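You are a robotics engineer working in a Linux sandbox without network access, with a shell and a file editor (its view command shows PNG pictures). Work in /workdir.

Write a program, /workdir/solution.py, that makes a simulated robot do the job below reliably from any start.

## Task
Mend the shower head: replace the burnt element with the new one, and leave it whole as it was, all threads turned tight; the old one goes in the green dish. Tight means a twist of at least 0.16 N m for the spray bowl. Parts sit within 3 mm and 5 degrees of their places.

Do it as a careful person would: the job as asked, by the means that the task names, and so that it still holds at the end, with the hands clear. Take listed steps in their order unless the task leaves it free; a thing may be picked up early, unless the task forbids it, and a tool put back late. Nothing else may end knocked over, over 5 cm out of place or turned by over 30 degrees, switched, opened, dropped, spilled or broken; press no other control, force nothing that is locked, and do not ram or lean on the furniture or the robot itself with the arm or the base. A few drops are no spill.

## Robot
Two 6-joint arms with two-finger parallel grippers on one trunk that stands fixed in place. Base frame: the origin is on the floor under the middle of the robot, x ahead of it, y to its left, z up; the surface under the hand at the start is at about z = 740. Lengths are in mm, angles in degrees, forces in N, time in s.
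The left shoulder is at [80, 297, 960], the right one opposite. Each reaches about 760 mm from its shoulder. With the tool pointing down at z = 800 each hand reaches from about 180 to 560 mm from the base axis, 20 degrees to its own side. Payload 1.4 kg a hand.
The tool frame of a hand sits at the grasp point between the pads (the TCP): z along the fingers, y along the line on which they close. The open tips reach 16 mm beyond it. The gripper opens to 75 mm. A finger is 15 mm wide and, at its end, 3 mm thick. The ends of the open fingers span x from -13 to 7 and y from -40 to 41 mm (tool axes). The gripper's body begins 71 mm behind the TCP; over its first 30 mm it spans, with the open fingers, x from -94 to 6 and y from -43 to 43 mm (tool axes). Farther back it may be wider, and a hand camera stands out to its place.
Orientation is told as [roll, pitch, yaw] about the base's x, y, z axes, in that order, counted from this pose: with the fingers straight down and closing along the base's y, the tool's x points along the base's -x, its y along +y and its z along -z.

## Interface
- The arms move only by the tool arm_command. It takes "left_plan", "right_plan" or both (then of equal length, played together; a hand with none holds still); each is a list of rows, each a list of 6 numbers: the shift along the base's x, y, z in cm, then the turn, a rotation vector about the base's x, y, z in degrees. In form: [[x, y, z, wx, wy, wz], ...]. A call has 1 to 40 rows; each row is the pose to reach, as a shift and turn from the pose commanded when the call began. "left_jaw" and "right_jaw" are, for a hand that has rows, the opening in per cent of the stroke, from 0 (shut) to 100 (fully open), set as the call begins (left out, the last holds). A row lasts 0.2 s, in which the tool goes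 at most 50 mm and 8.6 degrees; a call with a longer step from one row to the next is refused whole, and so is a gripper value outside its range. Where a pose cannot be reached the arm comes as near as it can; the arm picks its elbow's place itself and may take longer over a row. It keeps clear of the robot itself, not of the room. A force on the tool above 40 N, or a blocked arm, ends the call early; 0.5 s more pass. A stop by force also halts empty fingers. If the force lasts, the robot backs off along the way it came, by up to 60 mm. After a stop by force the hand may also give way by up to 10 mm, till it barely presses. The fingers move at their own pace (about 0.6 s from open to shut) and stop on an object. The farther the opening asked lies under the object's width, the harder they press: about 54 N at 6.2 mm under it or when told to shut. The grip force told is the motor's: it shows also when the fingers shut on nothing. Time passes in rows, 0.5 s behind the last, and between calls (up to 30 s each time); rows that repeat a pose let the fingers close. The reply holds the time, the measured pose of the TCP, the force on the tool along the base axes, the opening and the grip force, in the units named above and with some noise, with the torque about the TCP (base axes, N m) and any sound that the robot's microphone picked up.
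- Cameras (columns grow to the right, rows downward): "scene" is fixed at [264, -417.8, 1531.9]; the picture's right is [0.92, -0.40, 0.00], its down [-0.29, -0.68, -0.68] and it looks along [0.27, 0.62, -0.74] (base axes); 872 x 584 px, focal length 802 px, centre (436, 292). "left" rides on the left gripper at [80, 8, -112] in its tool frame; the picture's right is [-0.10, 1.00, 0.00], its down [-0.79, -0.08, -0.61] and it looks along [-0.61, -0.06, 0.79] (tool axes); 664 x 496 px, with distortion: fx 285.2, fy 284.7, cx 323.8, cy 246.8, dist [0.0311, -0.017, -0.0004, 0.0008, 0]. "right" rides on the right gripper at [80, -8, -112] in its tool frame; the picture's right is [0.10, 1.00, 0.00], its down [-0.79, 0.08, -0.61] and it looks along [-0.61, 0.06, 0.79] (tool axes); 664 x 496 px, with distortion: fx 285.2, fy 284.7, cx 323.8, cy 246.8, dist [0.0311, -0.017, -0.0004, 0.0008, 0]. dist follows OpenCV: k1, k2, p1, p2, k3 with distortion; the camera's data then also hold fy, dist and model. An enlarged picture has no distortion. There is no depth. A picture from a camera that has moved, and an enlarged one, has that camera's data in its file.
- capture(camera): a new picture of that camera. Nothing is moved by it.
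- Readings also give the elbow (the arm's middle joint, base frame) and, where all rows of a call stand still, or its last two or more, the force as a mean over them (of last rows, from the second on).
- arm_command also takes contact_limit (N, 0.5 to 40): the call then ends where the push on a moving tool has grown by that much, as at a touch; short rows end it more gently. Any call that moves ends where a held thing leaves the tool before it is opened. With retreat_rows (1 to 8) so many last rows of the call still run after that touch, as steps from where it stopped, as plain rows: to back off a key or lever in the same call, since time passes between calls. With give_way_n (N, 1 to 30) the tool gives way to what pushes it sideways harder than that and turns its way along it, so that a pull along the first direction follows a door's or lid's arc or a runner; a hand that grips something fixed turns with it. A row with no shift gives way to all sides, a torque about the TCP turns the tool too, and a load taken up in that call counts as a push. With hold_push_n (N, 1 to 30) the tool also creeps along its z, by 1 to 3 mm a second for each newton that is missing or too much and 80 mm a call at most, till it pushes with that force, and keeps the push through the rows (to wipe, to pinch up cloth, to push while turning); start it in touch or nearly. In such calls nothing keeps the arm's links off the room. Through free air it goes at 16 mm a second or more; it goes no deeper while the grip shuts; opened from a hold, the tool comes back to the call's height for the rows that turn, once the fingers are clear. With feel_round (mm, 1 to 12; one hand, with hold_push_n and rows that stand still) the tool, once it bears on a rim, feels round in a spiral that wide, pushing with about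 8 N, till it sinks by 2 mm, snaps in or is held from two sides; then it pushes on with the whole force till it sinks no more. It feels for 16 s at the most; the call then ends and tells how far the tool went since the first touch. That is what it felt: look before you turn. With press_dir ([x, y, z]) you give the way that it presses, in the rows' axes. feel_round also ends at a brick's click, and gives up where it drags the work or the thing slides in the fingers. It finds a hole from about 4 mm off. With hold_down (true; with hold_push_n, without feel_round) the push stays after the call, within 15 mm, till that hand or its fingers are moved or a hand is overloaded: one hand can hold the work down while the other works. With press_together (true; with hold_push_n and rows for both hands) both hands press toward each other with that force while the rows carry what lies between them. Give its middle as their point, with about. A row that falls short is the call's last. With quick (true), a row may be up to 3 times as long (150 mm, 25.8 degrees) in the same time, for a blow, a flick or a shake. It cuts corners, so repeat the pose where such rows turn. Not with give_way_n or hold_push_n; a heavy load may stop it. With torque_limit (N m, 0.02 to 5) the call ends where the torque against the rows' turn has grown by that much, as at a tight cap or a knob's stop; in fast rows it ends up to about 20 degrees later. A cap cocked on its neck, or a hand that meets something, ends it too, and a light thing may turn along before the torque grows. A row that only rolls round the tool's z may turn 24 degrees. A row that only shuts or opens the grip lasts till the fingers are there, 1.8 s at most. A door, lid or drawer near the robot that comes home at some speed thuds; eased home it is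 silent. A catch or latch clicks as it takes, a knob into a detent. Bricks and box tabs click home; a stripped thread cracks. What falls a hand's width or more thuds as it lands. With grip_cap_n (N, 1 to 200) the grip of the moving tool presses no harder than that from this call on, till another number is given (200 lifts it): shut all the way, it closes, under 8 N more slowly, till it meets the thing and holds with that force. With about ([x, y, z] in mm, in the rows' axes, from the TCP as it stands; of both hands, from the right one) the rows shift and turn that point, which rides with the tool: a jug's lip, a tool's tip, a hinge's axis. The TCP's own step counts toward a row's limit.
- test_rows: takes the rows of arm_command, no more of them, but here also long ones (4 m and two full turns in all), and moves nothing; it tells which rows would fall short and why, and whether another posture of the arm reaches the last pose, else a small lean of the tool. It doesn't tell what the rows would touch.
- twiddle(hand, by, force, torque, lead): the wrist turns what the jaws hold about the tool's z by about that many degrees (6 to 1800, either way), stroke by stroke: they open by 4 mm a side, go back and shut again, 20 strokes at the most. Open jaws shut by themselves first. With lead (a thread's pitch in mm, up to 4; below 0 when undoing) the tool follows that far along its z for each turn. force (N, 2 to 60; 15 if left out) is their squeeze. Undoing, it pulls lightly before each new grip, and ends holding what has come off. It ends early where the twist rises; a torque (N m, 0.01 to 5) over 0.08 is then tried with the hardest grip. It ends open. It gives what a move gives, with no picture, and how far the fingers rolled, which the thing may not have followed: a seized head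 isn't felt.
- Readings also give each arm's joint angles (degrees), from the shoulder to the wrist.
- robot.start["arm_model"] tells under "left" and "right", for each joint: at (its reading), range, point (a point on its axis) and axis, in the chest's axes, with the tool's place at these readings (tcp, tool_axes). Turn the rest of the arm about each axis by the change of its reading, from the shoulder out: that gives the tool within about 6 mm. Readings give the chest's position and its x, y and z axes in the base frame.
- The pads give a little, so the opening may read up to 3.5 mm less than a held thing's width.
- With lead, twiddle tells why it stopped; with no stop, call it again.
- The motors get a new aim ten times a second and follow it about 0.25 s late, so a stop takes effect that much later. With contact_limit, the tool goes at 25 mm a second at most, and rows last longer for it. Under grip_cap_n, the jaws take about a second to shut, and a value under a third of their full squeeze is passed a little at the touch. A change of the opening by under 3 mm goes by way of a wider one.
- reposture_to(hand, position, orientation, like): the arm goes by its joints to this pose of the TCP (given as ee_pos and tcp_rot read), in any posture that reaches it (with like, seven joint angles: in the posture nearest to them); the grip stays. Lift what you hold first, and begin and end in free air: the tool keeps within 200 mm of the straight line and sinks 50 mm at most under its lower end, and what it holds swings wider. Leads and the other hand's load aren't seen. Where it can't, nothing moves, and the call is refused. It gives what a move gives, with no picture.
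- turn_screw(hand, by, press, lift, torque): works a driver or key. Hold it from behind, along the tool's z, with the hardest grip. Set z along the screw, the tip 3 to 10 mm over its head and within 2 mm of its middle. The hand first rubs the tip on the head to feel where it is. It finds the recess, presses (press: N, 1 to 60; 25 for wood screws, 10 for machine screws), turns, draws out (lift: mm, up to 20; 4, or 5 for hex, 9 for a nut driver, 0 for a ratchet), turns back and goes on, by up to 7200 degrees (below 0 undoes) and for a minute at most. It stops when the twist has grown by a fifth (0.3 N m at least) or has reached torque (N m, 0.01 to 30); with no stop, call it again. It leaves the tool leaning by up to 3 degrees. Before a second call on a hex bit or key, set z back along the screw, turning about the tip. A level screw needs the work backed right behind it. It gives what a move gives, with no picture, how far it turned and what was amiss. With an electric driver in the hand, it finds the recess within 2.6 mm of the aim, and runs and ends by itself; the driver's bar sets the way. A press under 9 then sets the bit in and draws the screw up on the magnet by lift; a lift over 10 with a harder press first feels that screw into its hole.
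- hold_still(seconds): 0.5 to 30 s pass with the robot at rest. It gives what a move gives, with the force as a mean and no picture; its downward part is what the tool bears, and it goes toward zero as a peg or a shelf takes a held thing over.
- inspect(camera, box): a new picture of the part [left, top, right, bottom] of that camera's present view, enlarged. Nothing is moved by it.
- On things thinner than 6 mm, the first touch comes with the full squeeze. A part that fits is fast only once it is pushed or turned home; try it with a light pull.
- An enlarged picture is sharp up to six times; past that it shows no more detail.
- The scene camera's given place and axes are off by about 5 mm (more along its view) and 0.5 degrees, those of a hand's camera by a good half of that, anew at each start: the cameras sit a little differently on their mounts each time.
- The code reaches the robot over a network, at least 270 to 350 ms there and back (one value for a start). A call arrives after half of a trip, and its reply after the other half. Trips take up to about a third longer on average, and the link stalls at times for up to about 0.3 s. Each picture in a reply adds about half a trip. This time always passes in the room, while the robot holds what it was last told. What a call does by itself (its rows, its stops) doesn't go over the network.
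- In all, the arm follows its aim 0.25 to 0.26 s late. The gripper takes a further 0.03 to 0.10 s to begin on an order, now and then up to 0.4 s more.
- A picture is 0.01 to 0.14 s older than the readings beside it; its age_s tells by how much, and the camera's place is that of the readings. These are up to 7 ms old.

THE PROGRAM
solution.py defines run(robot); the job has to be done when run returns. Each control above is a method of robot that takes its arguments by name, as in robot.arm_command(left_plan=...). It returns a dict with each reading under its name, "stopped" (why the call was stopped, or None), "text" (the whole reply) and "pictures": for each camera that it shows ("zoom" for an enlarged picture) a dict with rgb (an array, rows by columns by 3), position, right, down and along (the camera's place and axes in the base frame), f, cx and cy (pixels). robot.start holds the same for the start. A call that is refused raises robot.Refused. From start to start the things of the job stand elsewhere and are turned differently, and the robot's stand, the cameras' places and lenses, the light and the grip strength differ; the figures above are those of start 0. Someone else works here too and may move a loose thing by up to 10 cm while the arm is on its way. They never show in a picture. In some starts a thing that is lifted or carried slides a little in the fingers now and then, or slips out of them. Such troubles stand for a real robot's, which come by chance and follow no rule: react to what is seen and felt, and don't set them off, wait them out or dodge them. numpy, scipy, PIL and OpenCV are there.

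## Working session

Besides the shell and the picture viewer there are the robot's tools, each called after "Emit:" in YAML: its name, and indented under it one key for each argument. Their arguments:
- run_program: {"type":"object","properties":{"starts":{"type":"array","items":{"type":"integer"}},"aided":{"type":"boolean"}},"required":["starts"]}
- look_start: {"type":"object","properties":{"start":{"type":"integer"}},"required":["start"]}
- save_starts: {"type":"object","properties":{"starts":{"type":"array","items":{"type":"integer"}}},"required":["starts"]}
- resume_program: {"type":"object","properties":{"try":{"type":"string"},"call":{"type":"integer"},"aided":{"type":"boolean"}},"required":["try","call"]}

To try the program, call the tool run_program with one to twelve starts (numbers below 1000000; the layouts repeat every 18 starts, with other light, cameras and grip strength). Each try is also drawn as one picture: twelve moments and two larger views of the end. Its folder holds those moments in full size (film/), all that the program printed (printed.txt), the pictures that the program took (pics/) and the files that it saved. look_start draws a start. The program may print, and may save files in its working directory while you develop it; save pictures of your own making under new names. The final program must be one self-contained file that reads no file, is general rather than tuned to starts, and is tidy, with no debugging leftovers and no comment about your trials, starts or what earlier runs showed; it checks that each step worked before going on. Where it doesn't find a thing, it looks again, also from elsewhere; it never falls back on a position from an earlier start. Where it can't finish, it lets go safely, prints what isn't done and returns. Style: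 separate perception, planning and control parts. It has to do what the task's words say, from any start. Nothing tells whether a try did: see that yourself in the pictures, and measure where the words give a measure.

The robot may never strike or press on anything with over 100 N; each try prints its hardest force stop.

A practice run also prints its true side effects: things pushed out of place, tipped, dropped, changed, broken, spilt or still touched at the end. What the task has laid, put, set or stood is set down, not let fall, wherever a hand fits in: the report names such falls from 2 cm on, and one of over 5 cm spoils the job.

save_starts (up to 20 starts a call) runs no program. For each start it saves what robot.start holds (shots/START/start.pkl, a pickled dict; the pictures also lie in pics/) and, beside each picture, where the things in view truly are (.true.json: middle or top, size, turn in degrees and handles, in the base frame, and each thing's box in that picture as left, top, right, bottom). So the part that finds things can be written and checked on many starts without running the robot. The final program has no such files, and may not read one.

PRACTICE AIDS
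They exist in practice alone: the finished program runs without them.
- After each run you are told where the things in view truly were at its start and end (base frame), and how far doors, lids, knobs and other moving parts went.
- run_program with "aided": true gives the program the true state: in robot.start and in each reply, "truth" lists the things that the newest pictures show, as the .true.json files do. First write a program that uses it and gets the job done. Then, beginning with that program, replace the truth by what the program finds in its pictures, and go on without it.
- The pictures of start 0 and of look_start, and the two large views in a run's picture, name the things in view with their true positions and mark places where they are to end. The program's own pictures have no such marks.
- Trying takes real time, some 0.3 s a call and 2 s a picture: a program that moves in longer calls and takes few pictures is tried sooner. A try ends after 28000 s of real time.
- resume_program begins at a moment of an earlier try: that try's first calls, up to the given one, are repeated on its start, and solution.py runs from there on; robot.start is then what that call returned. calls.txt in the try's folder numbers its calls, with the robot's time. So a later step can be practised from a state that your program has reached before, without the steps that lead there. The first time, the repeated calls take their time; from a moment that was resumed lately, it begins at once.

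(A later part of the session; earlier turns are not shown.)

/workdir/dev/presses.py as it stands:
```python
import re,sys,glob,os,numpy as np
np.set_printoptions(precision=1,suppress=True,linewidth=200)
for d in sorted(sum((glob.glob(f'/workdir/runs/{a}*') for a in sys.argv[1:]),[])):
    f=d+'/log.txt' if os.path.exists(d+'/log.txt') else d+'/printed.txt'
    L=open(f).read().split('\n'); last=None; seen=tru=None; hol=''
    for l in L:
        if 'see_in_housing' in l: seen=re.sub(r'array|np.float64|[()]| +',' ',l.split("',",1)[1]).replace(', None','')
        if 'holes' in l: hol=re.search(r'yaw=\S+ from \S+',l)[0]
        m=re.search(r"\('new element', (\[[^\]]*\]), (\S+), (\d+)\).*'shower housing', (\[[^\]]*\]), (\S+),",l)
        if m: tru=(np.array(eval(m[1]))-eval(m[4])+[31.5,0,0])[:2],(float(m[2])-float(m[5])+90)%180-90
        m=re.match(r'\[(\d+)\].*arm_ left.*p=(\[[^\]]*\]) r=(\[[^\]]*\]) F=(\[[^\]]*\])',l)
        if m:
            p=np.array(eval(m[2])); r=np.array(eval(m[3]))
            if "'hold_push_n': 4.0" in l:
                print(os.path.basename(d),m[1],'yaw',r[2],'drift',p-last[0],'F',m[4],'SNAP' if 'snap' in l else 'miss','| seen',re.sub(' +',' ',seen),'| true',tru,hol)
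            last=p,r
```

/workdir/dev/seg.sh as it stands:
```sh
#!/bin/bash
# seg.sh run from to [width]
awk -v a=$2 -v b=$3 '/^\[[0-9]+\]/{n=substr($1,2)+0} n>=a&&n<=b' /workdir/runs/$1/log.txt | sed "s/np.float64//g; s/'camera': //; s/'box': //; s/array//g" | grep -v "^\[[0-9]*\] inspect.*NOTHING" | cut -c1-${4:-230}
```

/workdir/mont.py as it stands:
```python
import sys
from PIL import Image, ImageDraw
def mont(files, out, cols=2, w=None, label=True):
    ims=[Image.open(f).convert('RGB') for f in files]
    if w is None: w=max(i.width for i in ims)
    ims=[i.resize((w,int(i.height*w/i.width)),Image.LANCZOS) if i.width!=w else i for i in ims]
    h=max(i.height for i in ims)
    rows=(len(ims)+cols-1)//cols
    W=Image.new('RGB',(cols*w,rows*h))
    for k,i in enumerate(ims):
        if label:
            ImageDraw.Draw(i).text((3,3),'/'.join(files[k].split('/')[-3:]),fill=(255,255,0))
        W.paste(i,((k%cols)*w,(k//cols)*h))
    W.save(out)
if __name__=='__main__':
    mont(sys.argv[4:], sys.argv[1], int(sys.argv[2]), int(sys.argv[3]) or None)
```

```bash
cd /workdir; dev/seg.sh 034_start42 135 185 230
```

```text
[135] t=365.6 arm_ right 4 [ 0.  0. 45.  0.  0.  0.]  -> p=[498.1, 204.2, 821.3] r=[54.1, -0.7, -29.1] F=[2.9, 2.6, -2.3] Tz=0.01 w=0.1 g=44.0 
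[136] t=373.9 arm_ right 36 [-333.1 -704.2  138.7  -41.9   35.6  -31.2] {'right_jaw': 100.0} -> p=[165.9, -500.8, 963.4] r=[0.1, -5.5, -60.0] F=[-0.2, -3.4, 0.6] Tz=-0.03 w=75.4 g=0.1 
    into_dish ('left', (11.3), 24, ([ 15.7, -10.9,   6.5]))
[137] t=378.7 arm_ left 19 [  -2.4 -262.8  -18.2  -11.8  -20.1   -7.5]  -> p=[517.8, -20.6, 843.2] r=[-2.1, -52.2, -34.5] F=[-1.5, 1.6, -0.5] Tz=-0.03 w=30.9 g=41.4 
[138] capture {'left'}
      dish [526.3 -21.3 756. ] 0.77
      TRUE [('green dish', [525.0, -25.0, 763.0], -90.0, 0)]
    see_dish (True, ([526.3, -21.3, 756. ]), None)
[139] t=381.5 arm_ left 5 [  6.6   0.6 -19.8  -1.   -1.2   1.4]  -> p=[525.8, -20.6, 825.2] r=[-2.5, -54.0, -33.0] F=[-0.3, -0.1, 1.2] Tz=-0.05 w=30.9 g=40.9 
[140] t=386.0 arm_ left 18 [0. 0. 0. 0. 0. 0.] {'hold_push_n': 2.0, 'press_dir': [0, 0, -1]} -> p=[530.5, -23.3, 794.0] r=[-2.5, -55.5, -32.9] F=[-2.2, 0.7, 3.8] Tz=-0.03 w=30.9 g=41.3 
[141] t=387.5 arm_ left 2 [0. 0. 0. 0. 0. 0.] {'left_jaw': 73.33333333333333} -> p=[530.3, -23.3, 793.6] r=[-2.6, -55.5, -32.6] F=[0.8, 0.4, 2.1] Tz=-0.05 w=54.9 g=0.1 
[142] t=389.4 arm_ left 5 [ 0.  0. 50.  0.  0.  0.]  -> p=[528.7, -21.9, 835.6] r=[-2.5, -54.8, -32.6] F=[0.5, -0.6, -1.9] Tz=-0.08 w=54.9 g=0.0 
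[143] t=395.9 arm_ left 28 [-363.7  521.9  124.4  -10.7   54.5   87.4] {'left_jaw': 100.0} -> p=[166.3, 502.8, 962.3] r=[-0.1, -5.4, 60.8] F=[1.3, 2.0, 1.1] Tz=0.03 w=74.6 g=0.2 
[144] capture {'scene'}
      dish [524.3 -23.3 756. ] 0.88
      TRUE []
    see_dish (True, ([524.3, -23.3, 756. ]), None)
[145] inspect {'scene', [372, 397, 651, 584]}
      filled True 0.207
      TRUE [('burnt element', [515.0, -26.0, 772.0], -109.0, 90)]
[146] t=398.6 hold left   {'seconds': 0.5} -> p=[166.1, 502.3, 962.4] r=[0.0, -5.3, 60.8] F=[0.3, 2.6, 0.6] Tz=0.0 w=74.6 g=0.1 
=== checkpoint discard_burnt at call 146
##### insert_new t=398.6 undone=900
    best_grasp ('left', 'new element', (Grasp(yaw=(-17.678913837497632), lean=(54.0), hold=None), (9.915383945694764)))
[147] t=404.5 arm_ left 24 [ 437.7 -374.7 -122.7   19.3  -48.8  -73.4] {'left_jaw': 100.0} -> p=[601.1, 125.7, 839.8] r=[1.1, -53.0, -19.1] F=[-4.5, 1.4, 1.1] Tz=-0.05 w=74.6 g=0.2 
[148] inspect {'left', [96, 0, 531, 325]}
      fit ELEMENT p=[613.8 115.3 798. ] d=[ 4.5 -9.6 46. ] tilt=[ 0.1  3.3 57.2] yaw=0.0 share=0.34 n=56
Trouble: the new element isn't where it was
[149] t=407.3 arm_ left 4 [ 0.  0. 45.  0.  0.  0.]  -> p=[604.8, 124.3, 882.3] r=[1.2, -54.0, -19.1] F=[-1.3, -0.8, -2.6] Tz=-0.05 w=74.6 g=0.1 
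[150] t=413.1 arm_ left 24 [-439.8  375.7   77.7  -19.5   49.1   73.3] {'left_jaw': 100.0} -> p=[163.7, 505.1, 963.4] r=[0.4, -4.9, 60.8] F=[2.0, 1.6, 1.1] Tz=0.02 w=74.6 g=0.0 
[151] capture {'scene'}
[152] inspect {'scene', [404, 362, 615, 503]}
      resting ELEMENT at [563.1  60.1 752. ] p=[588.9  97.6 760.1] tilt=[-34.2 -46.    0.7] share=0.63 n=128
      TRUE [('new element', [565.0, 60.0, 768.0], 143.0, 90)]
    hunt ('new element', ([570. ,  70.5, 768. ]), ([-34.2, -46. ,   0.7]), None)
    best_grasp ('left', 'new element', (Grasp(yaw=10, lean=54.0, hold=None), (-17.665347882692906)))
    best_grasp ('left', 'new element', (Grasp(yaw=180, lean=-45, hold=(24.5)), (-20.38748993428601)))
    best_grasp ('right', 'new element', (Grasp(yaw=180, lean=-45, hold=(24.5)), (-1.2203176358183256)))
    best_grasp ('right', 'new element', (Grasp(yaw=180, lean=-45, hold=(24.5)), (-1.2203176358183256)))
[153] t=433.2 arm_ right 30 [ 401.7  566.2 -142.7   -2.5  -45.7  108.2] {'right_jaw': 100.0} -> p=[565.4, 63.4, 819.7] r=[-0.5, -43.6, 53.1] F=[-5.4, -3.3, 0.2] Tz=-0.01 w=75.4 g=0.1 
[154] inspect {'right', [133, 0, 537, 302]}
      fit ELEMENT p=[587.2  95.  780.3] d=[ 2.6  4.8 12.6] tilt=[-33.7 -46.2  -2.8] yaw=52.2 share=0.53 n=68
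[155] t=437.2 arm_ right 8 [  3.6   6.7 -11.2   3.6  -2.3   1.2] {'right_jaw': 62.666666666666664} -> p=[569.7, 70.9, 809.0] r=[-0.3, -47.8, 54.2] F=[-4.0, -2.6, 1.5] Tz=-0.01 w=47.0 g=0.1 
[156] inspect {'right', [222, 95, 441, 258]}
      fit ELEMENT p=[586.5  93.3 780.9] d=[-0.7 -1.7  0.6] tilt=[-33.9 -46.1  -2.9] yaw=52.2 share=0.57 n=132
[157] t=440.8 arm_ right 8 [ -1.5  -1.9 -22.1   0.2   0.2  -0.2]  -> p=[567.9, 68.9, 787.1] r=[0.0, -48.0, 54.1] F=[-4.9, -2.7, 1.3] Tz=-0.03 w=47.0 g=0.1 
[158] inspect {'right', [217, 138, 437, 302]}
      fit ELEMENT p=[584.9  92.6 780. ] d=[-1.6 -0.7 -0.9] tilt=[-33.8 -46.2  -1.7] yaw=51.2 share=0.63 n=125
[159] t=443.5 arm_ right 2 [0. 0. 0. 0. 0. 0.] {'grip_cap_n': 45.0, 'right_jaw': 0.0} -> p=[568.3, 69.4, 787.1] r=[0.0, -48.1, 54.1] F=[-4.8, -4.5, 2.0] Tz=-0.03 w=30.7 g=45.0 
      TRUE [('new element', [565.0, 60.0, 768.0], 143.0, 90)]
    take ('new element', 900, None)
[160] t=449.9 arm_ right 16 [-112.3   77.8   16.8   -1.4    1.    -0.6]  -> p=[453.6, 147.3, 804.1] r=[0.2, -46.4, 54.2] F=[-0.8, -0.1, 1.6] Tz=0.06 w=30.7 g=45.4 
[161] inspect {'right', [218, 135, 441, 302]}
      fit ELEMENT p=[470.9 171.6 795.6] d=[ 0.4  0.6 -0.4] tilt=[-33.4 -46.5  -0.2] yaw=51.8 share=0.82 n=117
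[162] t=452.7 arm_ right 4 [  1.3  -1.1 -15.5  -0.2   0.   -1. ]  -> p=[455.4, 147.5, 788.7] r=[0.5, -46.4, 53.0] F=[-2.6, -3.5, 2.8] Tz=0.03 w=30.7 g=44.6 
[163] t=457.2 arm_ right 18 [0. 0. 0. 0. 0. 0.] {'hold_push_n': 2.0, 'press_dir': [0, 0, -1]} -> p=[456.2, 148.2, 788.2] r=[0.5, -46.7, 52.9] F=[-1.4, -1.2, 4.9] Tz=0.02 w=30.7 g=45.3 
[164] t=458.7 arm_ right 2 [0. 0. 0. 0. 0. 0.] {'right_jaw': 62.666666666666664} -> p=[456.4, 148.2, 786.7] r=[0.2, -46.6, 53.0] F=[-1.7, -0.8, 1.0] Tz=0.02 w=46.4 g=0.1 
[165] t=460.2 arm_ right 3 [ 0.  0. 30.  0.  0.  0.]  -> p=[457.2, 149.8, 812.0] r=[0.2, -46.8, 53.0] F=[0.6, -0.3, -1.1] Tz=0.03 w=46.4 g=0.1 
[166] inspect {'right', [211, 80, 453, 261]}
      fit ELEMENT p=[474.4 174.5 781.2] d=[1.  2.8 1.2] tilt=[-34.  -46.1  -0.7] yaw=74.0 share=0.72 n=145
      TRUE [('heating chamber', [477.0, 461.0, 780.0], -60.0, 0), ('new element', [454.0, 135.0, 768.0], 142.0, 90), ('spray bowl', [598.0, 485.0, 788.0], 110.0, 0), ('burnt element', [515.0, -26.0, 772.0], -109.0, 90), ('shower h
    put_down (([472.7, 170.1, 768. ]), None)
[167] t=468.8 arm_ right 32 [-292.8 -649.4  148.5    2.9   48.9 -107.3] {'right_jaw': 100.0} -> p=[167.3, -502.9, 961.8] r=[0.1, -5.4, -59.8] F=[1.7, -2.5, 1.1] Tz=0.01 w=74.7 g=0.1 
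    best_grasp ('left', 'new element', (Grasp(yaw=0, lean=54.0, hold=None), (8.718627367921417)))
[168] t=475.6 arm_ left 29 [ 285.9 -363.8 -129.1  -32.9  -52.   162.2] {'left_jaw': 100.0} -> p=[446.7, 138.4, 833.3] r=[-0.2, 36.0, -126.0] F=[-1.1, 1.3, 1.7] Tz=0.06 w=74.6 g=0.0 
[169] inspect {'left', [158, 85, 490, 333]}
      fit ELEMENT p=[468.  159.7 764.1] d=[ -6.5 -14.8 -17.2] tilt=[-34.8 -45.5   1.4] yaw=-137.4 share=0.57 n=81
[170] t=480.7 arm_ left 11 [ -4.6 -13.4 -37.6  -1.2   0.8  -1.5] {'left_jaw': 62.666666666666664} -> p=[443.9, 126.2, 798.7] r=[-0.1, 35.9, -127.7] F=[0.2, 0.0, 0.9] Tz=0.03 w=46.9 g=0.0 
[171] inspect {'left', [225, 143, 413, 284]}
      fit ELEMENT p=[472.1 163.5 764.7] d=[4.1 3.8 0.7] tilt=[-35.  -45.4   1.2] yaw=-139.5 share=0.62 n=206
[172] t=484.2 arm_ left 8 [ 2.5  2.6 -2.3 -0.8  0.5  0. ] {'left_jaw': 62.666666666666664} -> p=[446.3, 129.9, 797.3] r=[0.2, 35.2, -127.5] F=[-2.5, 2.6, 2.0] Tz=0.02 w=46.9 g=0.0 
[173] inspect {'left', [225, 139, 415, 282]}
      fit ELEMENT p=[473.  165.2 764.4] d=[ 0.9  1.8 -0.3] tilt=[-34.8 -45.5   1.7] yaw=-135.5 share=0.57 n=161
[174] t=487.9 arm_ left 8 [  1.    0.6 -23.2  -0.6   0.7   0.2]  -> p=[447.4, 130.3, 772.8] r=[-0.3, 34.1, -127.4] F=[-2.5, 2.5, 1.6] Tz=0.03 w=46.9 g=0.1 
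[175] inspect {'left', [203, 121, 427, 288]}
      fit ELEMENT p=[473.9 165.3 764.7] d=[0.9 0.1 0.3] tilt=[-34.8 -45.5   1.1] yaw=-139.9 share=0.61 n=172
[176] inspect {'left', [247, 116, 381, 216]}
      pins yaw=-139.9 share=0.00 n=0
[177] t=491.8 arm_ left 2 [0. 0. 0. 0. 0. 0.] {'grip_cap_n': 45.0, 'left_jaw': 0.0} -> p=[447.7, 130.1, 772.2] r=[-0.1, 34.0, -127.5] F=[0.5, -0.6, 1.4] Tz=0.04 w=30.6 g=41.2 
      TRUE [('new element', [455.0, 135.0, 768.0], 142.0, 90)]
    take ('new element', 900, None)
[178] t=499.7 arm_ left 35 [ 20.   37.9  96.8 -96.3 -30.   84. ]  -> p=[464.0, 165.4, 863.7] r=[0.3, -54.1, -19.4] F=[2.1, 0.5, -0.5] Tz=-0.04 w=30.6 g=41.5 
[179] t=502.2 arm_ left 8 [54.8 77.4  6.4 -0.3 -0.8 20.9]  -> p=[522.6, 241.5, 875.3] r=[0.6, -56.5, 1.2] F=[-2.4, 1.3, 0.4] Tz=-0.07 w=30.6 g=41.6 
[180] inspect {'left', [203, 119, 428, 287]}
      fit ELEMENT p=[531.6 240.8 823.5] d=[ 0.8 -1.2 -8. ] tilt=[ 2.8 -0.5 57.2] yaw=1.6 share=0.58 n=146
[181] inspect {'left', [160, 87, 471, 319]}
      fit ELEMENT p=[540.7 240.9 824.8] d=[ 9.9 -1.1 -6.9] tilt=[-1.1  1.8 57.3] yaw=1.5 share=0.58 n=107
[182] inspect {'left', [73, 0, 533, 343]}
      fit HOUSING p=[524.1 239.3 750.2] d=[-1.4 -3.1 -2.9] tilt=[ 0.6  0.7 57.3] yaw=1.6 share=0.93 n=356
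      TRUE [('new element', [529.0, 241.0, 867.0], -110.0, 177), ('shower housing', [556.0, 240.0, 774.0], -89.0, 0)]
    see_in_housing ('new element', ([ 6.9,  0.4, 73.5]), ([ 2.2, -1.2]), -0.0, None)
[183] t=508.3 arm_ left 9 [ -9.    0.4 -14.   -1.2  -2.2  -0. ]  -> p=[511.0, 244.8, 858.6] r=[-0.9, -57.3, 3.0] F=[-0.8, -0.1, 0.5] Tz=-0.01 w=30.6 g=41.3 
[184] inspect {'left', [201, 105, 422, 270]}
      fit ELEMENT p=[521.9 245.1 811. ] d=[0.2 1.6 3.7] tilt=[-3.8  0.1 57.2] yaw=2.1 share=0.62 n=162
[185] inspect {'left', [152, 0, 446, 219]}
      fit HOUSING p=[525.1 240.9 750.2] d=[-0.2  0.2  0. ] tilt=[ 0.1  0.  57.3] yaw=1.6 share=0.94 n=769
      TRUE [('new element', [518.0, 243.0, 850.0], -110.0, 176), ('shower housing', [556.0, 240.0, 774.0], -89.0, 0)]
    see_in_housing ('new element', ([-3.2,  4.2, 60.8]), ([-3.8,  0.2]), 0.4, None)
```

```bash
cd /workdir; grep -n "new element'" runs/034_start42/log.txt | cut -c1-60 | head -20; grep -o "('new element', \[[^)]*)" runs/034_start42/log.txt | uniq -c | head; cd runs/034_start42; python /workdir/mont.py /workdir/pics/m.png 3 600 fit007* fit148* fit152* fit154* fit158* fit175*; ls | grep -v fit; ls film
```

```text
14:      TRUE [('new element', [610.0, 122.0, 776.0], 146.0,
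15:    hunt ('new element', array([596.3, 116.4, 776.5]), ar
178:      TRUE [('new element', [610.0, 122.0, 776.0], 146.0
210:      TRUE [('heating chamber', [477.0, 461.0, 780.0], -
275:    best_grasp ('left', 'new element', (Grasp(yaw=np.flo
285:      TRUE [('new element', [565.0, 60.0, 768.0], 143.0,
286:    hunt ('new element', array([570. ,  70.5, 768. ]), a
287:    best_grasp ('left', 'new element', (Grasp(yaw=10, le
288:    best_grasp ('left', 'new element', (Grasp(yaw=180, l
289:    best_grasp ('right', 'new element', (Grasp(yaw=180, 
290:    best_grasp ('right', 'new element', (Grasp(yaw=180, 
301:      TRUE [('new element', [565.0, 60.0, 768.0], 143.0,
302:    take ('new element', 900, None)
312:      TRUE [('heating chamber', [477.0, 461.0, 780.0], -
315:    best_grasp ('left', 'new element', (Grasp(yaw=0, lea
331:      TRUE [('new element', [455.0, 135.0, 768.0], 142.0
332:    take ('new element', 900, None)
341:      TRUE [('new element', [529.0, 241.0, 867.0], -110.
342:    see_in_housing ('new element', array([ 6.9,  0.4, 73
348:      TRUE [('new element', [518.0, 243.0, 850.0], -110.
      3 ('new element', [610.0, 122.0, 776.0], 146.0, 0)
      2 ('new element', [565.0, 60.0, 768.0], 143.0, 90)
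      1 ('new element', [454.0, 135.0, 768.0], 142.0, 90)
      1 ('new element', [455.0, 135.0, 768.0], 142.0, 90)
      1 ('new element', [529.0, 241.0, 867.0], -110.0, 177)
      1 ('new element', [518.0, 243.0, 850.0], -110.0, 176)
      1 ('new element', [525.0, 241.0, 851.0], -109.0, 179)
      1 ('new element', [523.0, 239.0, 843.0], -109.0, 177)
      1 ('new element', [527.0, 239.0, 855.0], -109.0, 178)
      1 ('new element', [523.0, 239.0, 845.0], -109.0, 178)
calls.txt
film
film.png
log.txt
pics
printed.txt
solution.py
state_discard_burnt.txt
state_prepare.txt
state_remove_bowl.txt
state_remove_chamber.txt
00_0s.png
01_12s.png
02_49s.png
03_87s.png
04_118s.png
05_154s.png
06_199s.png
07_255s.png
08_321s.png
09_414s.png
10_515s.png
11_622s.png
```

View /workdir/pics/m.png

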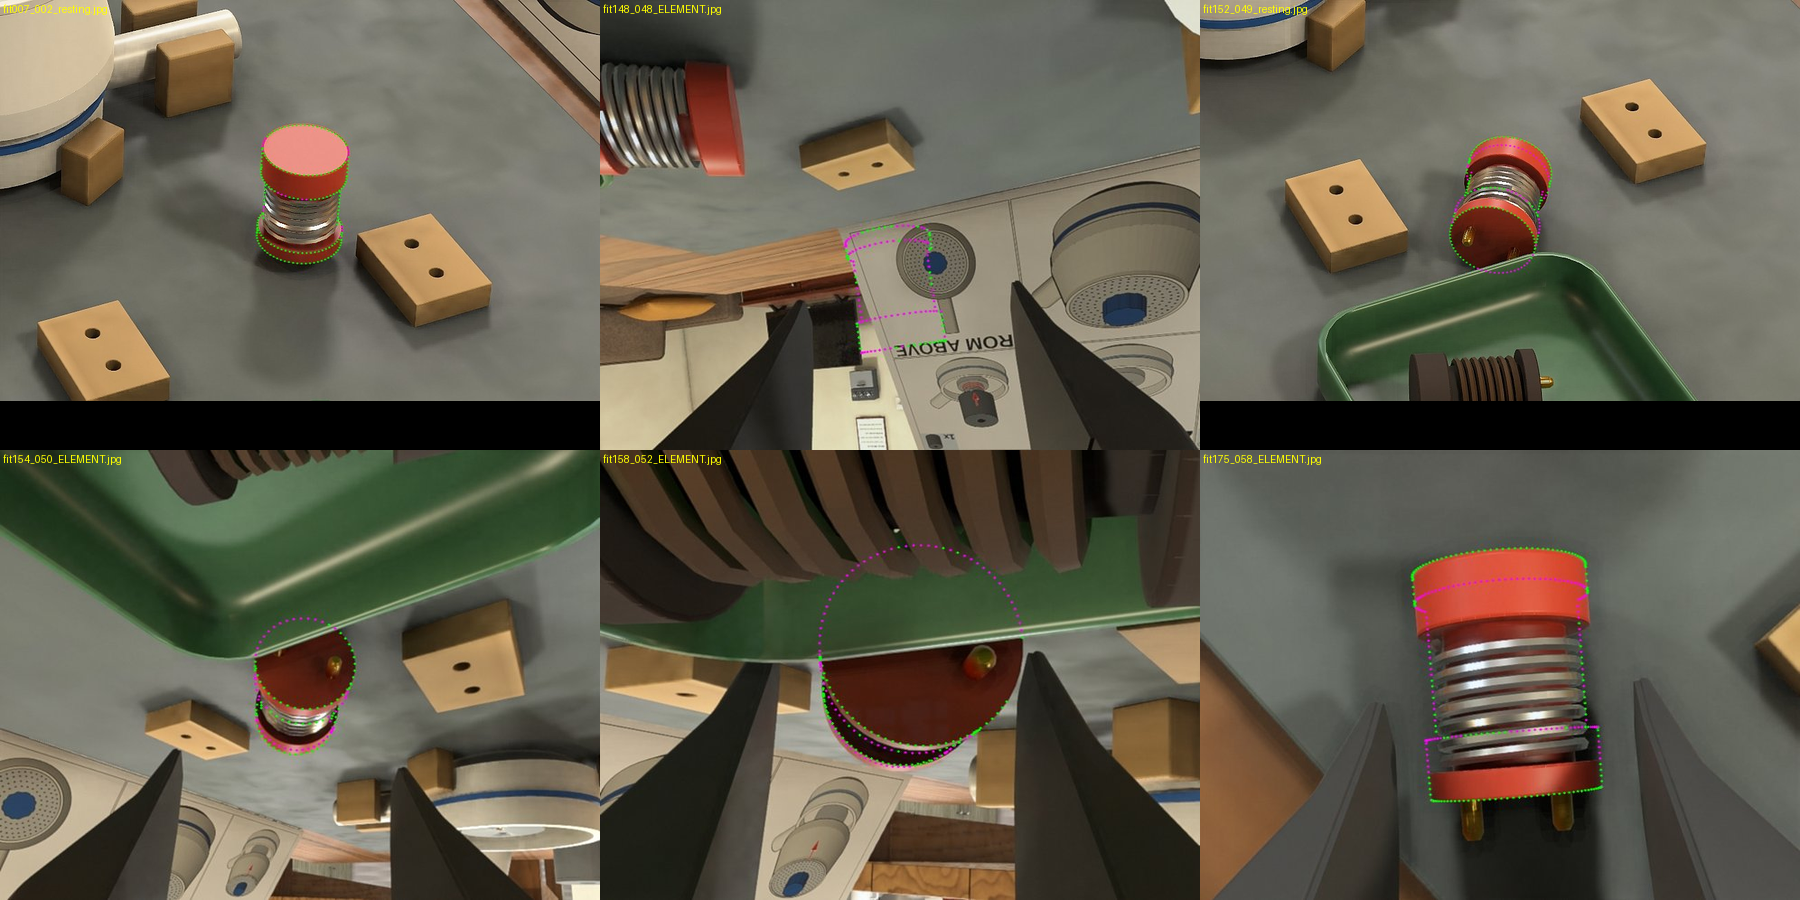

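```bash
cd /workdir; grep -n "Trouble\|#####\|snap\|pop" runs/034_start40/log.txt | cut -c1-200; dev/seg.sh 034_start40 222 275 250 | grep -v inspect
```

```text
1:##### prepare t=0 undone=0
22:##### remove_bowl t=27.1 undone=0
187:##### remove_chamber t=267.3 undone=900
206:Trouble: the chamber slipped out of the fingers
216:##### discard_burnt t=307.8 undone=900
242:[126] t=343.6 arm_ left 6 [ 0.  0. 28.  0.  0.  0.]  -> p=[475.1, 137.7, 855.0] r=[2.7, -30.9, -28.0] F=[0.0, 0.5, -1.9] Tz=0.02 w=31.0 g=41.1 ['heard: pop']
266:##### insert_new t=379.2 undone=900
457:Trouble: the new element isn't where it was
462:##### refit_chamber t=542.8 undone=900
527:##### refit_bowl t=592.5 undone=900
785:##### withdraw t=870.7 undone=-79
[222] t=526.1 arm_ left 6 [ 0.  0. 28.  0.  0.  0.]  -> p=[464.8, 140.4, 847.0] r=[6.0, -75.0, -9.6] F=[1.2, 0.0, -3.5] Tz=0.02 w=30.7 g=40.9 
      fit ELEMENT p=[478.7 137.  812.2] d=[ 2.3 -1.3  2.7] tilt=[-6.5  1.2 56.9] yaw=2.5 share=0.54 n=153
      fit ELEMENT p=[492.3 137.4 794.8] d=[ 15.8  -0.9 -14.6] tilt=[ 0.4  0.8 57.3] yaw=2.5 share=0.58 n=127
      fit HOUSING p=[471.7 137.2 758. ] d=[-4.  -0.9 -7.2] tilt=[ 0.2  0.1 57.3] yaw=2.3 share=0.54 n=292
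      TRUE [('new element', [472.0, 143.0, 826.0], 93.0, 7), ('shower housing', [507.0, 140.0, 774.0], -90.0, 0)]
    see_in_housing ('new element', ([20.4, -0.7, 36.9]), ([0.3, 0.7]), 0.2, None)
[226] t=531.1 arm_ left 6 [  0.   0. -28.   0.   0.   0.]  -> p=[469.5, 138.6, 831.7] r=[1.3, -77.6, -4.9] F=[-5.2, 1.8, 8.2] Tz=-0.11 w=30.7 g=41.4 
[227] t=532.6 arm_ left 2 [0. 0. 0. 0. 0. 0.] {'left_jaw': 73.33333333333333} -> p=[465.6, 139.8, 823.0] r=[5.0, -75.7, -8.6] F=[-0.9, -0.3, 2.7] Tz=0.04 w=54.7 g=0.1 
[228] t=534.0 arm_ left 3 [ 0.  0. 30.  0.  0.  0.]  -> p=[465.4, 140.2, 849.8] r=[5.2, -75.6, -8.9] F=[0.7, -0.6, -3.6] Tz=0.0 w=54.7 g=0.0 
      fit ELEMENT p=[502.1 131.1 777.3] d=[ 3.5 -3.3 -4.4] tilt=[ 0.4  2.4 57.2] yaw=2.6 share=0.37 n=114
Trouble: the new element isn't where it was
[230] t=536.8 arm_ left 4 [ 0.  0. 45.  0.  0.  0.]  -> p=[465.0, 140.4, 894.2] r=[5.5, -75.4, -9.2] F=[0.4, 0.0, -2.7] Tz=0.03 w=54.7 g=0.0 
[231] t=541.5 arm_ left 19 [-300.   359.6   65.8  -35.9   64.6   56.1] {'left_jaw': 100.0} -> p=[165.7, 502.2, 960.5] r=[0.2, -4.8, 60.2] F=[-1.6, -3.2, -1.8] Tz=0.02 w=74.7 g=0.2 
[232] t=542.8 hold left   {'seconds': 0.5} -> p=[165.6, 501.5, 960.6] r=[0.1, -4.6, 60.1] F=[-1.1, -1.9, -1.1] Tz=0.05 w=74.7 g=0.0 
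=== checkpoint insert_new at call 232
##### refit_chamber t=542.8 undone=900
    best_grasp ('left', 'chamber', (Grasp(yaw=(6.288329296588354), lean=(30.0), hold=None), (11.32455532033676)))
[233] t=546.9 arm_ left 14 [ 272.8 -160.  -118.7   14.3  -22.1  -52.9] {'left_jaw': 100.0} -> p=[434.0, 338.8, 841.9] r=[-0.2, -29.2, 5.2] F=[-0.5, -0.1, 0.9] Tz=-0.02 w=74.7 g=0.1 
      fit CHAMBER p=[441.2 347.1 754.8] d=[-1.5  4.9  2.8] tilt=[-1.5 -2.4 57.2] yaw=-0.0 share=0.73 n=139
[235] t=550.5 arm_ left 8 [ -0.1   3.9 -20.4   2.7  -2.2   1.1] {'left_jaw': 100.0} -> p=[435.2, 343.3, 821.5] r=[2.7, -31.9, 4.7] F=[-0.6, 0.9, 1.8] Tz=-0.04 w=74.7 g=0.0 
      fit CHAMBER p=[438.3 343.1 754.5] d=[-0.7 -0.3  0.1] tilt=[ 0.3 -0.1 57.3] yaw=0.0 share=0.81 n=269
[237] t=553.8 arm_ left 8 [ -1.   -0.7 -21.8   0.1   0.4   0.1]  -> p=[434.2, 342.0, 798.9] r=[2.7, -31.4, 5.1] F=[-0.7, -1.1, 1.5] Tz=-0.02 w=74.7 g=0.0 
      fit CHAMBER p=[438.8 342.9 754.4] d=[ 0.3 -0.1 -0.2] tilt=[-0.   0.1 57.3] yaw=0.0 share=0.91 n=311
[239] t=556.9 arm_ left 2 [0. 0. 0. 0. 0. 0.] {'grip_cap_n': 30.0, 'left_jaw': 0.0} -> p=[435.1, 342.3, 799.0] r=[3.0, -31.6, 5.0] F=[-3.0, -0.3, 2.9] Tz=-0.05 w=52.8 g=28.6 
      TRUE [('heating chamber', [439.0, 342.0, 780.0], -88.0, 0)]
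    take ('chamber', 900, None)
[240] t=561.6 arm_ left 19 [  59.8 -208.6  104.3   -0.     0.     0.7]  -> p=[495.7, 133.1, 904.7] r=[2.6, -31.8, 5.5] F=[-3.3, 2.4, -0.5] Tz=-0.04 w=52.8 g=27.8 
      fit CHAMBER p=[499.6 133.7 860.1] d=[-1.  -0.5  0.4] tilt=[-0.3  0.3 57.3] yaw=0.7 share=0.75 n=176
      fit HOUSING p=[476.2 134.4 755.9] d=[-22.5  -0.    5.2] tilt=[-0.5  1.2 57.3] yaw=2.3 share=0.95 n=229
      TRUE [('heating chamber', [500.0, 138.0, 884.0], -87.0, 1), ('shower housing', [507.0, 140.0, 774.0], -90.0, 0)]
    see_in_housing ('chamber', ([ 24.2,  -3.9, 104. ]), ([ 0.1, -1. ]), -1.6, None)
[243] t=566.7 arm_ left 11 [-24.4   3.  -12.    0.    0.    0. ]  -> p=[469.0, 137.0, 892.1] r=[3.2, -31.2, 5.5] F=[-0.8, 0.0, 1.5] Tz=-0.04 w=52.8 g=29.0 
      fit CHAMBER p=[471.6 138.2 847.7] d=[-0. -0.  0.] tilt=[ 0.9 -1.3 57.3] yaw=0.6 share=0.79 n=187
      fit HOUSING p=[474.6 136.4 755.7] d=[-0.3 -1.1 -0.4] tilt=[ 0.   0.  57.3] yaw=2.3 share=0.90 n=492
      TRUE [('heating chamber', [473.0, 141.0, 872.0], -87.0, 2), ('shower housing', [507.0, 140.0, 774.0], -90.0, 0)]
    see_in_housing ('chamber', ([-2.9,  1.9, 92. ]), ([ 0.8, -1.3]), -1.6, None)
[246] t=571.3 arm_ left 8 [ 3.1 -1.8  0.1  0.   0.   0. ]  -> p=[471.9, 135.3, 892.4] r=[3.2, -31.2, 5.5] F=[-1.1, 0.6, 1.0] Tz=-0.02 w=52.8 g=28.2 
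      fit CHAMBER p=[474.7 136.6 848. ] d=[ 0. -0.  0.] tilt=[ 0.8 -1.3 57.3] yaw=0.6 share=0.79 n=187
      fit HOUSING p=[474.9 136.5 755.9] d=[0.3 0.  0.2] tilt=[-0.   0.  57.3] yaw=2.3 share=0.90 n=490
      TRUE [('heating chamber', [475.0, 140.0, 872.0], -87.0, 2), ('shower housing', [507.0, 140.0, 774.0], -90.0, 0)]
    see_in_housing ('chamber', ([-0.2,  0.1, 92.2]), ([ 0.8, -1.4]), -1.6, None)
      fit CHAMBER p=[474.5 136.6 847.8] d=[ 0.  0. -0.] tilt=[ 0.9 -1.4 57.3] yaw=0.6 share=0.80 n=188
      fit HOUSING p=[474.9 136.4 755.9] d=[ 0.1 -0.1  0. ] tilt=[-0.   0.  57.3] yaw=2.3 share=0.90 n=489
      TRUE [('heating chamber', [475.0, 140.0, 872.0], -87.0, 2), ('shower housing', [507.0, 140.0, 774.0], -90.0, 0)]
    see_in_housing ('chamber', ([-0.4,  0.1, 92. ]), ([ 0.9, -1.4]), -1.6, None)
[251] t=578.6 arm_ left 13 [  0.4  -0.1 -48.8   0.    0.    0. ]  -> p=[472.1, 135.1, 843.9] r=[3.2, -31.2, 5.6] F=[-1.0, 0.8, 0.7] Tz=-0.06 w=52.8 g=28.6 
      fit CHAMBER p=[474.9 136.5 799.6] d=[-0.  0.  0.] tilt=[ 0.9 -1.4 57.3] yaw=0.7 share=0.91 n=213
      fit HOUSING p=[474.8 136.8 755.8] d=[-0.1  0.4 -0.1] tilt=[ 0.2 -0.  57.3] yaw=2.3 share=0.89 n=441
      TRUE [('heating chamber', [476.0, 139.0, 824.0], -87.0, 2), ('shower housing', [507.0, 140.0, 774.0], -90.0, 0)]
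    see_in_housing ('chamber', ([-0.1, -0.3, 43.8]), ([ 0.6, -1.4]), -1.5, None)
[254] t=583.3 arm_ left 10 [0. 0. 0. 0. 0. 0.] {'hold_push_n': 3.0, 'press_dir': [0, 0, -1]} -> p=[472.7, 135.2, 829.6] r=[3.1, -31.4, 5.7] F=[-2.5, 0.4, 9.8] Tz=-0.05 w=52.8 g=28.5 
      fit CHAMBER p=[475.6 136.5 785.5] d=[-0.1  0.   0. ] tilt=[ 0.5 -1.3 57.3] yaw=0.8 share=0.93 n=220
      fit HOUSING p=[475.1 137.1 755. ] d=[ 0.   0.3 -0.9] tilt=[ 0.1 -0.1 57.3] yaw=2.3 share=0.88 n=397
      TRUE [('heating chamber', [477.0, 139.0, 811.0], -87.0, 1), ('shower housing', [507.0, 140.0, 774.0], -90.0, 0)]
    see_in_housing ('chamber', ([ 0.4, -0.5, 30.5]), ([ 0.3, -1.2]), -1.5, None)
[257] t=588.0 arm_ left 2 [0. 0. 0. 0. 0. 0.] {'left_jaw': 100.0} -> p=[473.0, 134.8, 831.3] r=[3.0, -31.6, 5.6] F=[-0.4, -0.4, -0.3] Tz=0.0 w=75.2 g=0.0 
[258] t=589.4 arm_ left 3 [ 0.  0. 30.  0.  0.  0.]  -> p=[475.9, 135.2, 853.5] r=[3.0, -31.7, 5.9] F=[-0.2, 0.1, -1.3] Tz=-0.02 w=75.2 g=0.0 
      fit CHAMBER p=[476.6 137.5 787. ] d=[0.9 1.1 1.5] tilt=[-0.2  0.1 57.3] yaw=0.8 share=0.88 n=300
      fit HOUSING p=[475.9 137.8 756.9] d=[0.7 0.8 2. ] tilt=[ 0.   0.  57.3] yaw=2.3 share=0.87 n=381
      TRUE [('heating chamber', [476.0, 140.0, 810.0], -87.0, 0), ('shower housing', [507.0, 140.0, 774.0], -90.0, 0)]
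    see_in_housing ('chamber', ([ 0.4, -0.1, 30. ]), ([-0., -0.]), -1.5, None)
[261] t=592.5 hold left   {'seconds': 0.5} -> p=[475.6, 135.1, 853.8] r=[3.0, -31.6, 5.8] F=[-0.3, -0.1, -1.7] Tz=0.0 w=75.2 g=0.0 
=== checkpoint refit_chamber at call 261
##### refit_bowl t=592.5 undone=900
[262] t=597.8 arm_ right 22 [223.9 438.3  41.3   2.9 -37.8 122.9] {'right_jaw': 0.0} -> p=[384.8, -65.4, 1000.0] r=[0.3, -35.3, 65.6] F=[-1.9, -1.4, -1.5] Tz=-0.03 w=0.0 g=43.7 
      fit shape p=[471.  139.2 749.8] d=[-5.   1.3 -7.1] tilt=[ 0.8  0.1 57.3] yaw=2.3 share=0.71 n=242
      fit shape p=[474.4 139.4 751.7] d=[-0.1 -0.3  0.2] tilt=[-0.   0.  57.3] yaw=2.3 share=0.69 n=476
    best_grasp ('left', 'spray bowl', (Grasp(yaw=(5.662336842030292), lean=np.int64(32), hold=None), (11.32455532033676)))
[265] t=603.4 arm_ left 11 [117.4 217.8  24.2  -1.4  -2.3  -1.7] {'left_jaw': 100.0} -> p=[592.4, 355.1, 882.9] r=[1.1, -34.4, 6.4] F=[1.3, 0.3, 0.3] Tz=0.04 w=75.2 g=0.0 
      fit BOWL p=[597.6 355.7 756. ] d=[-0.   2.4 -1.3] tilt=[ 0.1 -1.3 57.3] yaw=-124.7 share=0.68 n=186
      dots p=[597.5 355.7 756.3] tilt=[ 0.  -1.3] yaw=-124.8 share=1.00 n=108
[267] t=607.9 arm_ left 9 [  0.7  -2.6 -27.7   1.4   0.5  -1.2] {'left_jaw': 76.0} -> p=[590.1, 350.4, 854.7] r=[1.9, -33.0, 4.3] F=[-2.7, 0.1, 2.4] Tz=-0.01 w=57.0 g=0.1 
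      fit BOWL p=[598.3 351.9 755.5] d=[ 0.7 -0.9 -0.8] tilt=[ 0.1 -0.  57.3] yaw=-124.8 share=0.68 n=286
      dots p=[598.1 351.9 755.8] tilt=[ 0.  -0.1] yaw=-125.0 share=1.00 n=103
[269] t=611.4 arm_ left 8 [  3.    0.9 -22.5   0.8  -0.8   0.3]  -> p=[593.4, 351.2, 832.5] r=[2.8, -34.2, 3.9] F=[-0.3, 0.0, 1.4] Tz=-0.02 w=57.0 g=0.1 
      fit BOWL p=[597.9 352.2 755.3] d=[-0.3  0.4 -0.5] tilt=[ 0.1 -0.  57.3] yaw=-125.0 share=0.77 n=280
      dots p=[597.7 352.2 755.6] tilt=[ 0. -0.] yaw=-124.9 share=0.97 n=92
[271] t=614.6 arm_ left 2 [0. 0. 0. 0. 0. 0.] {'grip_cap_n': 40.0, 'left_jaw': 0.0} -> p=[593.5, 351.6, 831.4] r=[3.0, -34.1, 3.8] F=[-5.3, 0.1, 1.7] Tz=-0.05 w=33.0 g=32.8 
      TRUE [('spray bowl', [598.0, 352.0, 788.0], 117.0, 0)]
    take ('spray bowl', 900, None)
[272] t=619.7 arm_ left 21 [-121.5 -212.3  115.4    0.     0.   -27.6]  -> p=[471.2, 139.5, 942.3] r=[3.1, -33.0, -23.8] F=[3.7, -0.9, -0.3] Tz=0.06 w=33.0 g=33.4 
      fit BOWL p=[475.6 137.5 866.4] d=[-0.2  0.   0.2] tilt=[ 0.   0.3 57.3] yaw=-152.3 share=0.74 n=252
      dots p=[475.5 137.5 866.7] tilt=[-0.1  0.4] yaw=-152.4 share=1.00 n=90
      fit BOWL p=[471.6 141.7 861. ] d=[-2.8  2.2 -0.5] tilt=[ 0.8 -1.5 57.3] yaw=0.0 share=0.69 n=139
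      dots p=[471.4 141.3 861.3] tilt=[ 0.9 -1.2] yaw=-28.8 share=0.88 n=51
      fit HOUSING_SIDE p=[474.2 139.6 751.7] d=[-0.1  0.1 -0.1] tilt=[-0.  -0.  57.3] yaw=2.3 share=0.55 n=213
      TRUE [('spray bowl', [474.0, 141.0, 898.0], 90.0, 2), ('shower housing', [507.0, 140.0, 774.0], -90.0, 0)]
    see_in_housing ('spray bowl', ([ -2.8,   1.9, 109.5]), ([ 0.9, -1.2]), -31.1, None)
[275] t=625.0 arm_ left 7 [  2.8  -1.8 -11.5   0.    0.    0. ]  -> p=[473.1, 137.7, 934.5] r=[3.1, -33.3, -23.9] F=[-0.3, 0.6, 0.9] Tz=0.04 w=33.0 g=33.2 
```

```bash
cd /workdir; python dev/presses.py 031 032 034 | cut -c1-220
```

```text
031_start18 193 yaw 49.9 drift [  0.3   1.5 -13.4] F [-2.9, 0.4, 4.9] SNAP | seen  [ 0.3, 0.8, 43.4] , [0.6, 1.7] , -1.0  | true (array([-0.5,  1. ]), 2.0) yaw=4.4 from 1.9
032_start20 222 yaw 64.8 drift [  1.    0.5 -11.8] F [0.9, 0.3, 6.2] SNAP | seen  [-0.8, 0. , 42. ] , [-0.7, -0.1] , 0.1  | true (array([-1.5, -2. ]), 1.0) yaw=2.4 from -0.7
032_start27 175 yaw -69.1 drift [ -0.2  -1.6 -13.6] F [-1.2, 1.2, 6.0] miss | seen  [-0.1, -0. , 44.9] , [ 0.1, -0.4] , 179.6  | true (array([-0.5,  0. ]), -2.0) yaw=-0.4 from -0.5
032_start30 181 yaw -21.2 drift [  2.3  -2.6 -11. ] F [0.9, -1.2, -4.5] SNAP | seen  [ 0.1, -0.1, 42.8] , [0.3, 0.5] , 0.3  | true (array([-0.5,  0. ]), 1.0) yaw=4.5 from 0.5
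032_start32 177 yaw 24.2 drift [ -0.2   0.2 -12.8] F [-2.0, 0.3, 4.9] SNAP | seen  [ 0.8, -0.2, 42.8] , [-0.4, -0.1] , -1.0  | true (array([0.5, 0. ]), -1.0) yaw=-0.8 from 0.4
032_start34 167 yaw -86.5 drift [ 1.3 -1.9 -4.2] F [0.6, 2.3, 6.2] miss | seen  [ 0.8, 0.3, 42.3] , [-0.1, 0.5] , 0.2  | true (array([0.5, 1. ]), -2.0) yaw=-3.1 from -1.5
032_start34 189 yaw -81.8 drift [  0.4  -0.5 -13.4] F [-1.2, 0.6, 4.9] SNAP | seen  [-0.5, -0.9, 43.8] , [0.7, 0. ] , 0.4  | true (array([-0.5,  0. ]), 2.0) yaw=0.9 from -3.1
034_start37 202 yaw -52.4 drift [ 2.  -1.9 -7.8] F [-2.2, 1.1, 4.0] miss | seen  [ 0. , 0.4, 43.6] , [-0.9, -0.5] , -1.1  | true (array([-0.5,  0. ]), 3.0) yaw=3.4 from -0.6
034_start37 218 yaw -48.8 drift [ 2.6 -1.9 -6.4] F [-1.8, 3.9, 3.7] miss | seen  [-1.3, 0. , 43.9] , [ 0.8, -0.5] , 0.6  | true (array([-1.5,  0. ]), 6.0) yaw=3.4 from -0.6
034_start37 228 yaw -49.9 drift [ 0.8 -2.9 -6. ] F [-1.6, 2.1, 5.1] miss | seen  [-0.8, 0.7, 43.3] , [ 1.1, -1. ] , 0.3  | true (array([-0.5,  0. ]), 6.0) yaw=3.4 from -0.6
034_start37 249 yaw -52.4 drift [ 1.2 -2.3 -6.3] F [-7.0, 3.6, 5.1] miss | seen  [-0.3, -0.1, 42.9] , [-0.3, 0.1] , 2.6  | true (array([-0.5,  0. ]), 6.0) yaw=1.9 from 3.4
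034_start39 179 yaw -1.4 drift [ 4.2 -0.4 -6.6] F [-1.2, 1.1, 3.5] miss | seen  [-0.4, -0.3, 42.8] , [-0.7, -0. ] , 0.2  | true (array([-1.5,  0. ]), 4.0) yaw=4.6 from 1.1
034_start39 196 yaw 2.2 drift [ 3.8 -2.  -6.8] F [-4.3, 1.9, 4.7] miss | seen  [-0.1, 1. , 43.2] , [1.2, 0.7] , -0.4  | true (array([-0.5,  1. ]), 4.0) yaw=4.6 from 1.1
034_start39 209 yaw 7.0 drift [ 3.7 -0.2 -5.9] F [-4.1, 1.8, 5.2] miss | seen  [-0.2, -0.6, 42.2] , [ 1.5, -0.3] , -1.7  | true (array([-0.5, -1. ]), 4.0) yaw=4.6 from 1.1
034_start40 174 yaw -6.1 drift [ 3.6 -0.7 -6.7] F [-3.1, 2.0, 3.6] miss | seen  [-0.2, 0.2, 43.3] , [0.3, 0.1] , 0.0  | true (array([-1.5,  0. ]), 4.0) yaw=2.3 from 0.8
034_start40 190 yaw -6.0 drift [ 3.5 -0.7 -4.6] F [-4.1, 1.2, 4.9] miss | seen  [ 0.2, 0.5, 40.8] , [1.1, 0.7] , 0.5  | true (array([0.5, 1. ]), 4.0) yaw=2.3 from 0.8
034_start40 220 yaw -6.0 drift [ 5.3 -0.9 -5.8] F [-5.1, 2.9, 7.8] miss | seen  [ 3.6, -2. , 41.6] , [-3.4, 0.5] , -0.2  | true (array([-1.5,  0. ]), 2.0) yaw=2.3 from 0.8
034_start43 187 yaw -71.3 drift [  0.9  -0.6 -12.3] F [0.0, 1.6, 5.6] SNAP | seen  [-0.6, -0.1, 43.2] , [-0.7, 0.3] , -1.0  | true (array([-1.5,  0. ]), 2.0) yaw=1.6 from -1.4
034_start44 175 yaw 20.0 drift [  1.5   2.4 -11. ] F [-3.6, 1.4, 4.9] SNAP | seen  [-0.3, -0.8, 41.9] , [0.8, 0.1] , -1.5  | true (array([-0.5, -1. ]), 1.0) yaw=3.9 from -0.1
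034_start46 168 yaw -67.0 drift [  0.5  -1.7 -12.5] F [-5.4, -1.0, 4.1] SNAP | seen  [-0.2, -0.7, 42.9] , [-0.4, 0.7] , -0.4  | true (array([-0.5,  0. ]), 1.0) yaw=2.3 from 1.3
034_start47 168 yaw -87.6 drift [ 0.2 -1.5 -7.4] F [-1.2, 2.5, 4.9] miss | seen  [-0.8, 0.2, 43. ] , [0.8, 0.5] , 1.6  | true (array([-0.5,  1. ]), 2.0) yaw=0.9 from 1.4
034_start49 176 yaw 53.4 drift [ 1.4  1.5 -8.3] F [-4.6, 2.5, 3.6] miss | seen  [-1. , -0.2, 42.3] , [ 0.2, -0.3] , 0.8  | true (array([-1.5, -1. ]), 2.0) yaw=0.2 from 1.7
034_start51 175 yaw -42.1 drift [  1.   -1.2 -10.3] F [1.0, 0.2, -2.7] SNAP | seen  [-0. , 0.1, 42.5] , [ 0.4, -0.5] , -1.1  | true (array([-0.5,  0. ]), 2.0) yaw=0.1 from -1.4
034_start53 176 yaw -28.4 drift [  1.2  -0.7 -12.1] F [-3.2, 3.3, 3.1] SNAP | seen  [-0.6, 0.7, 43.2] , [-0.4, -0.5] , -0.6  | true (array([-1.5,  1. ]), 2.0) yaw=3.3 from 1.8
```

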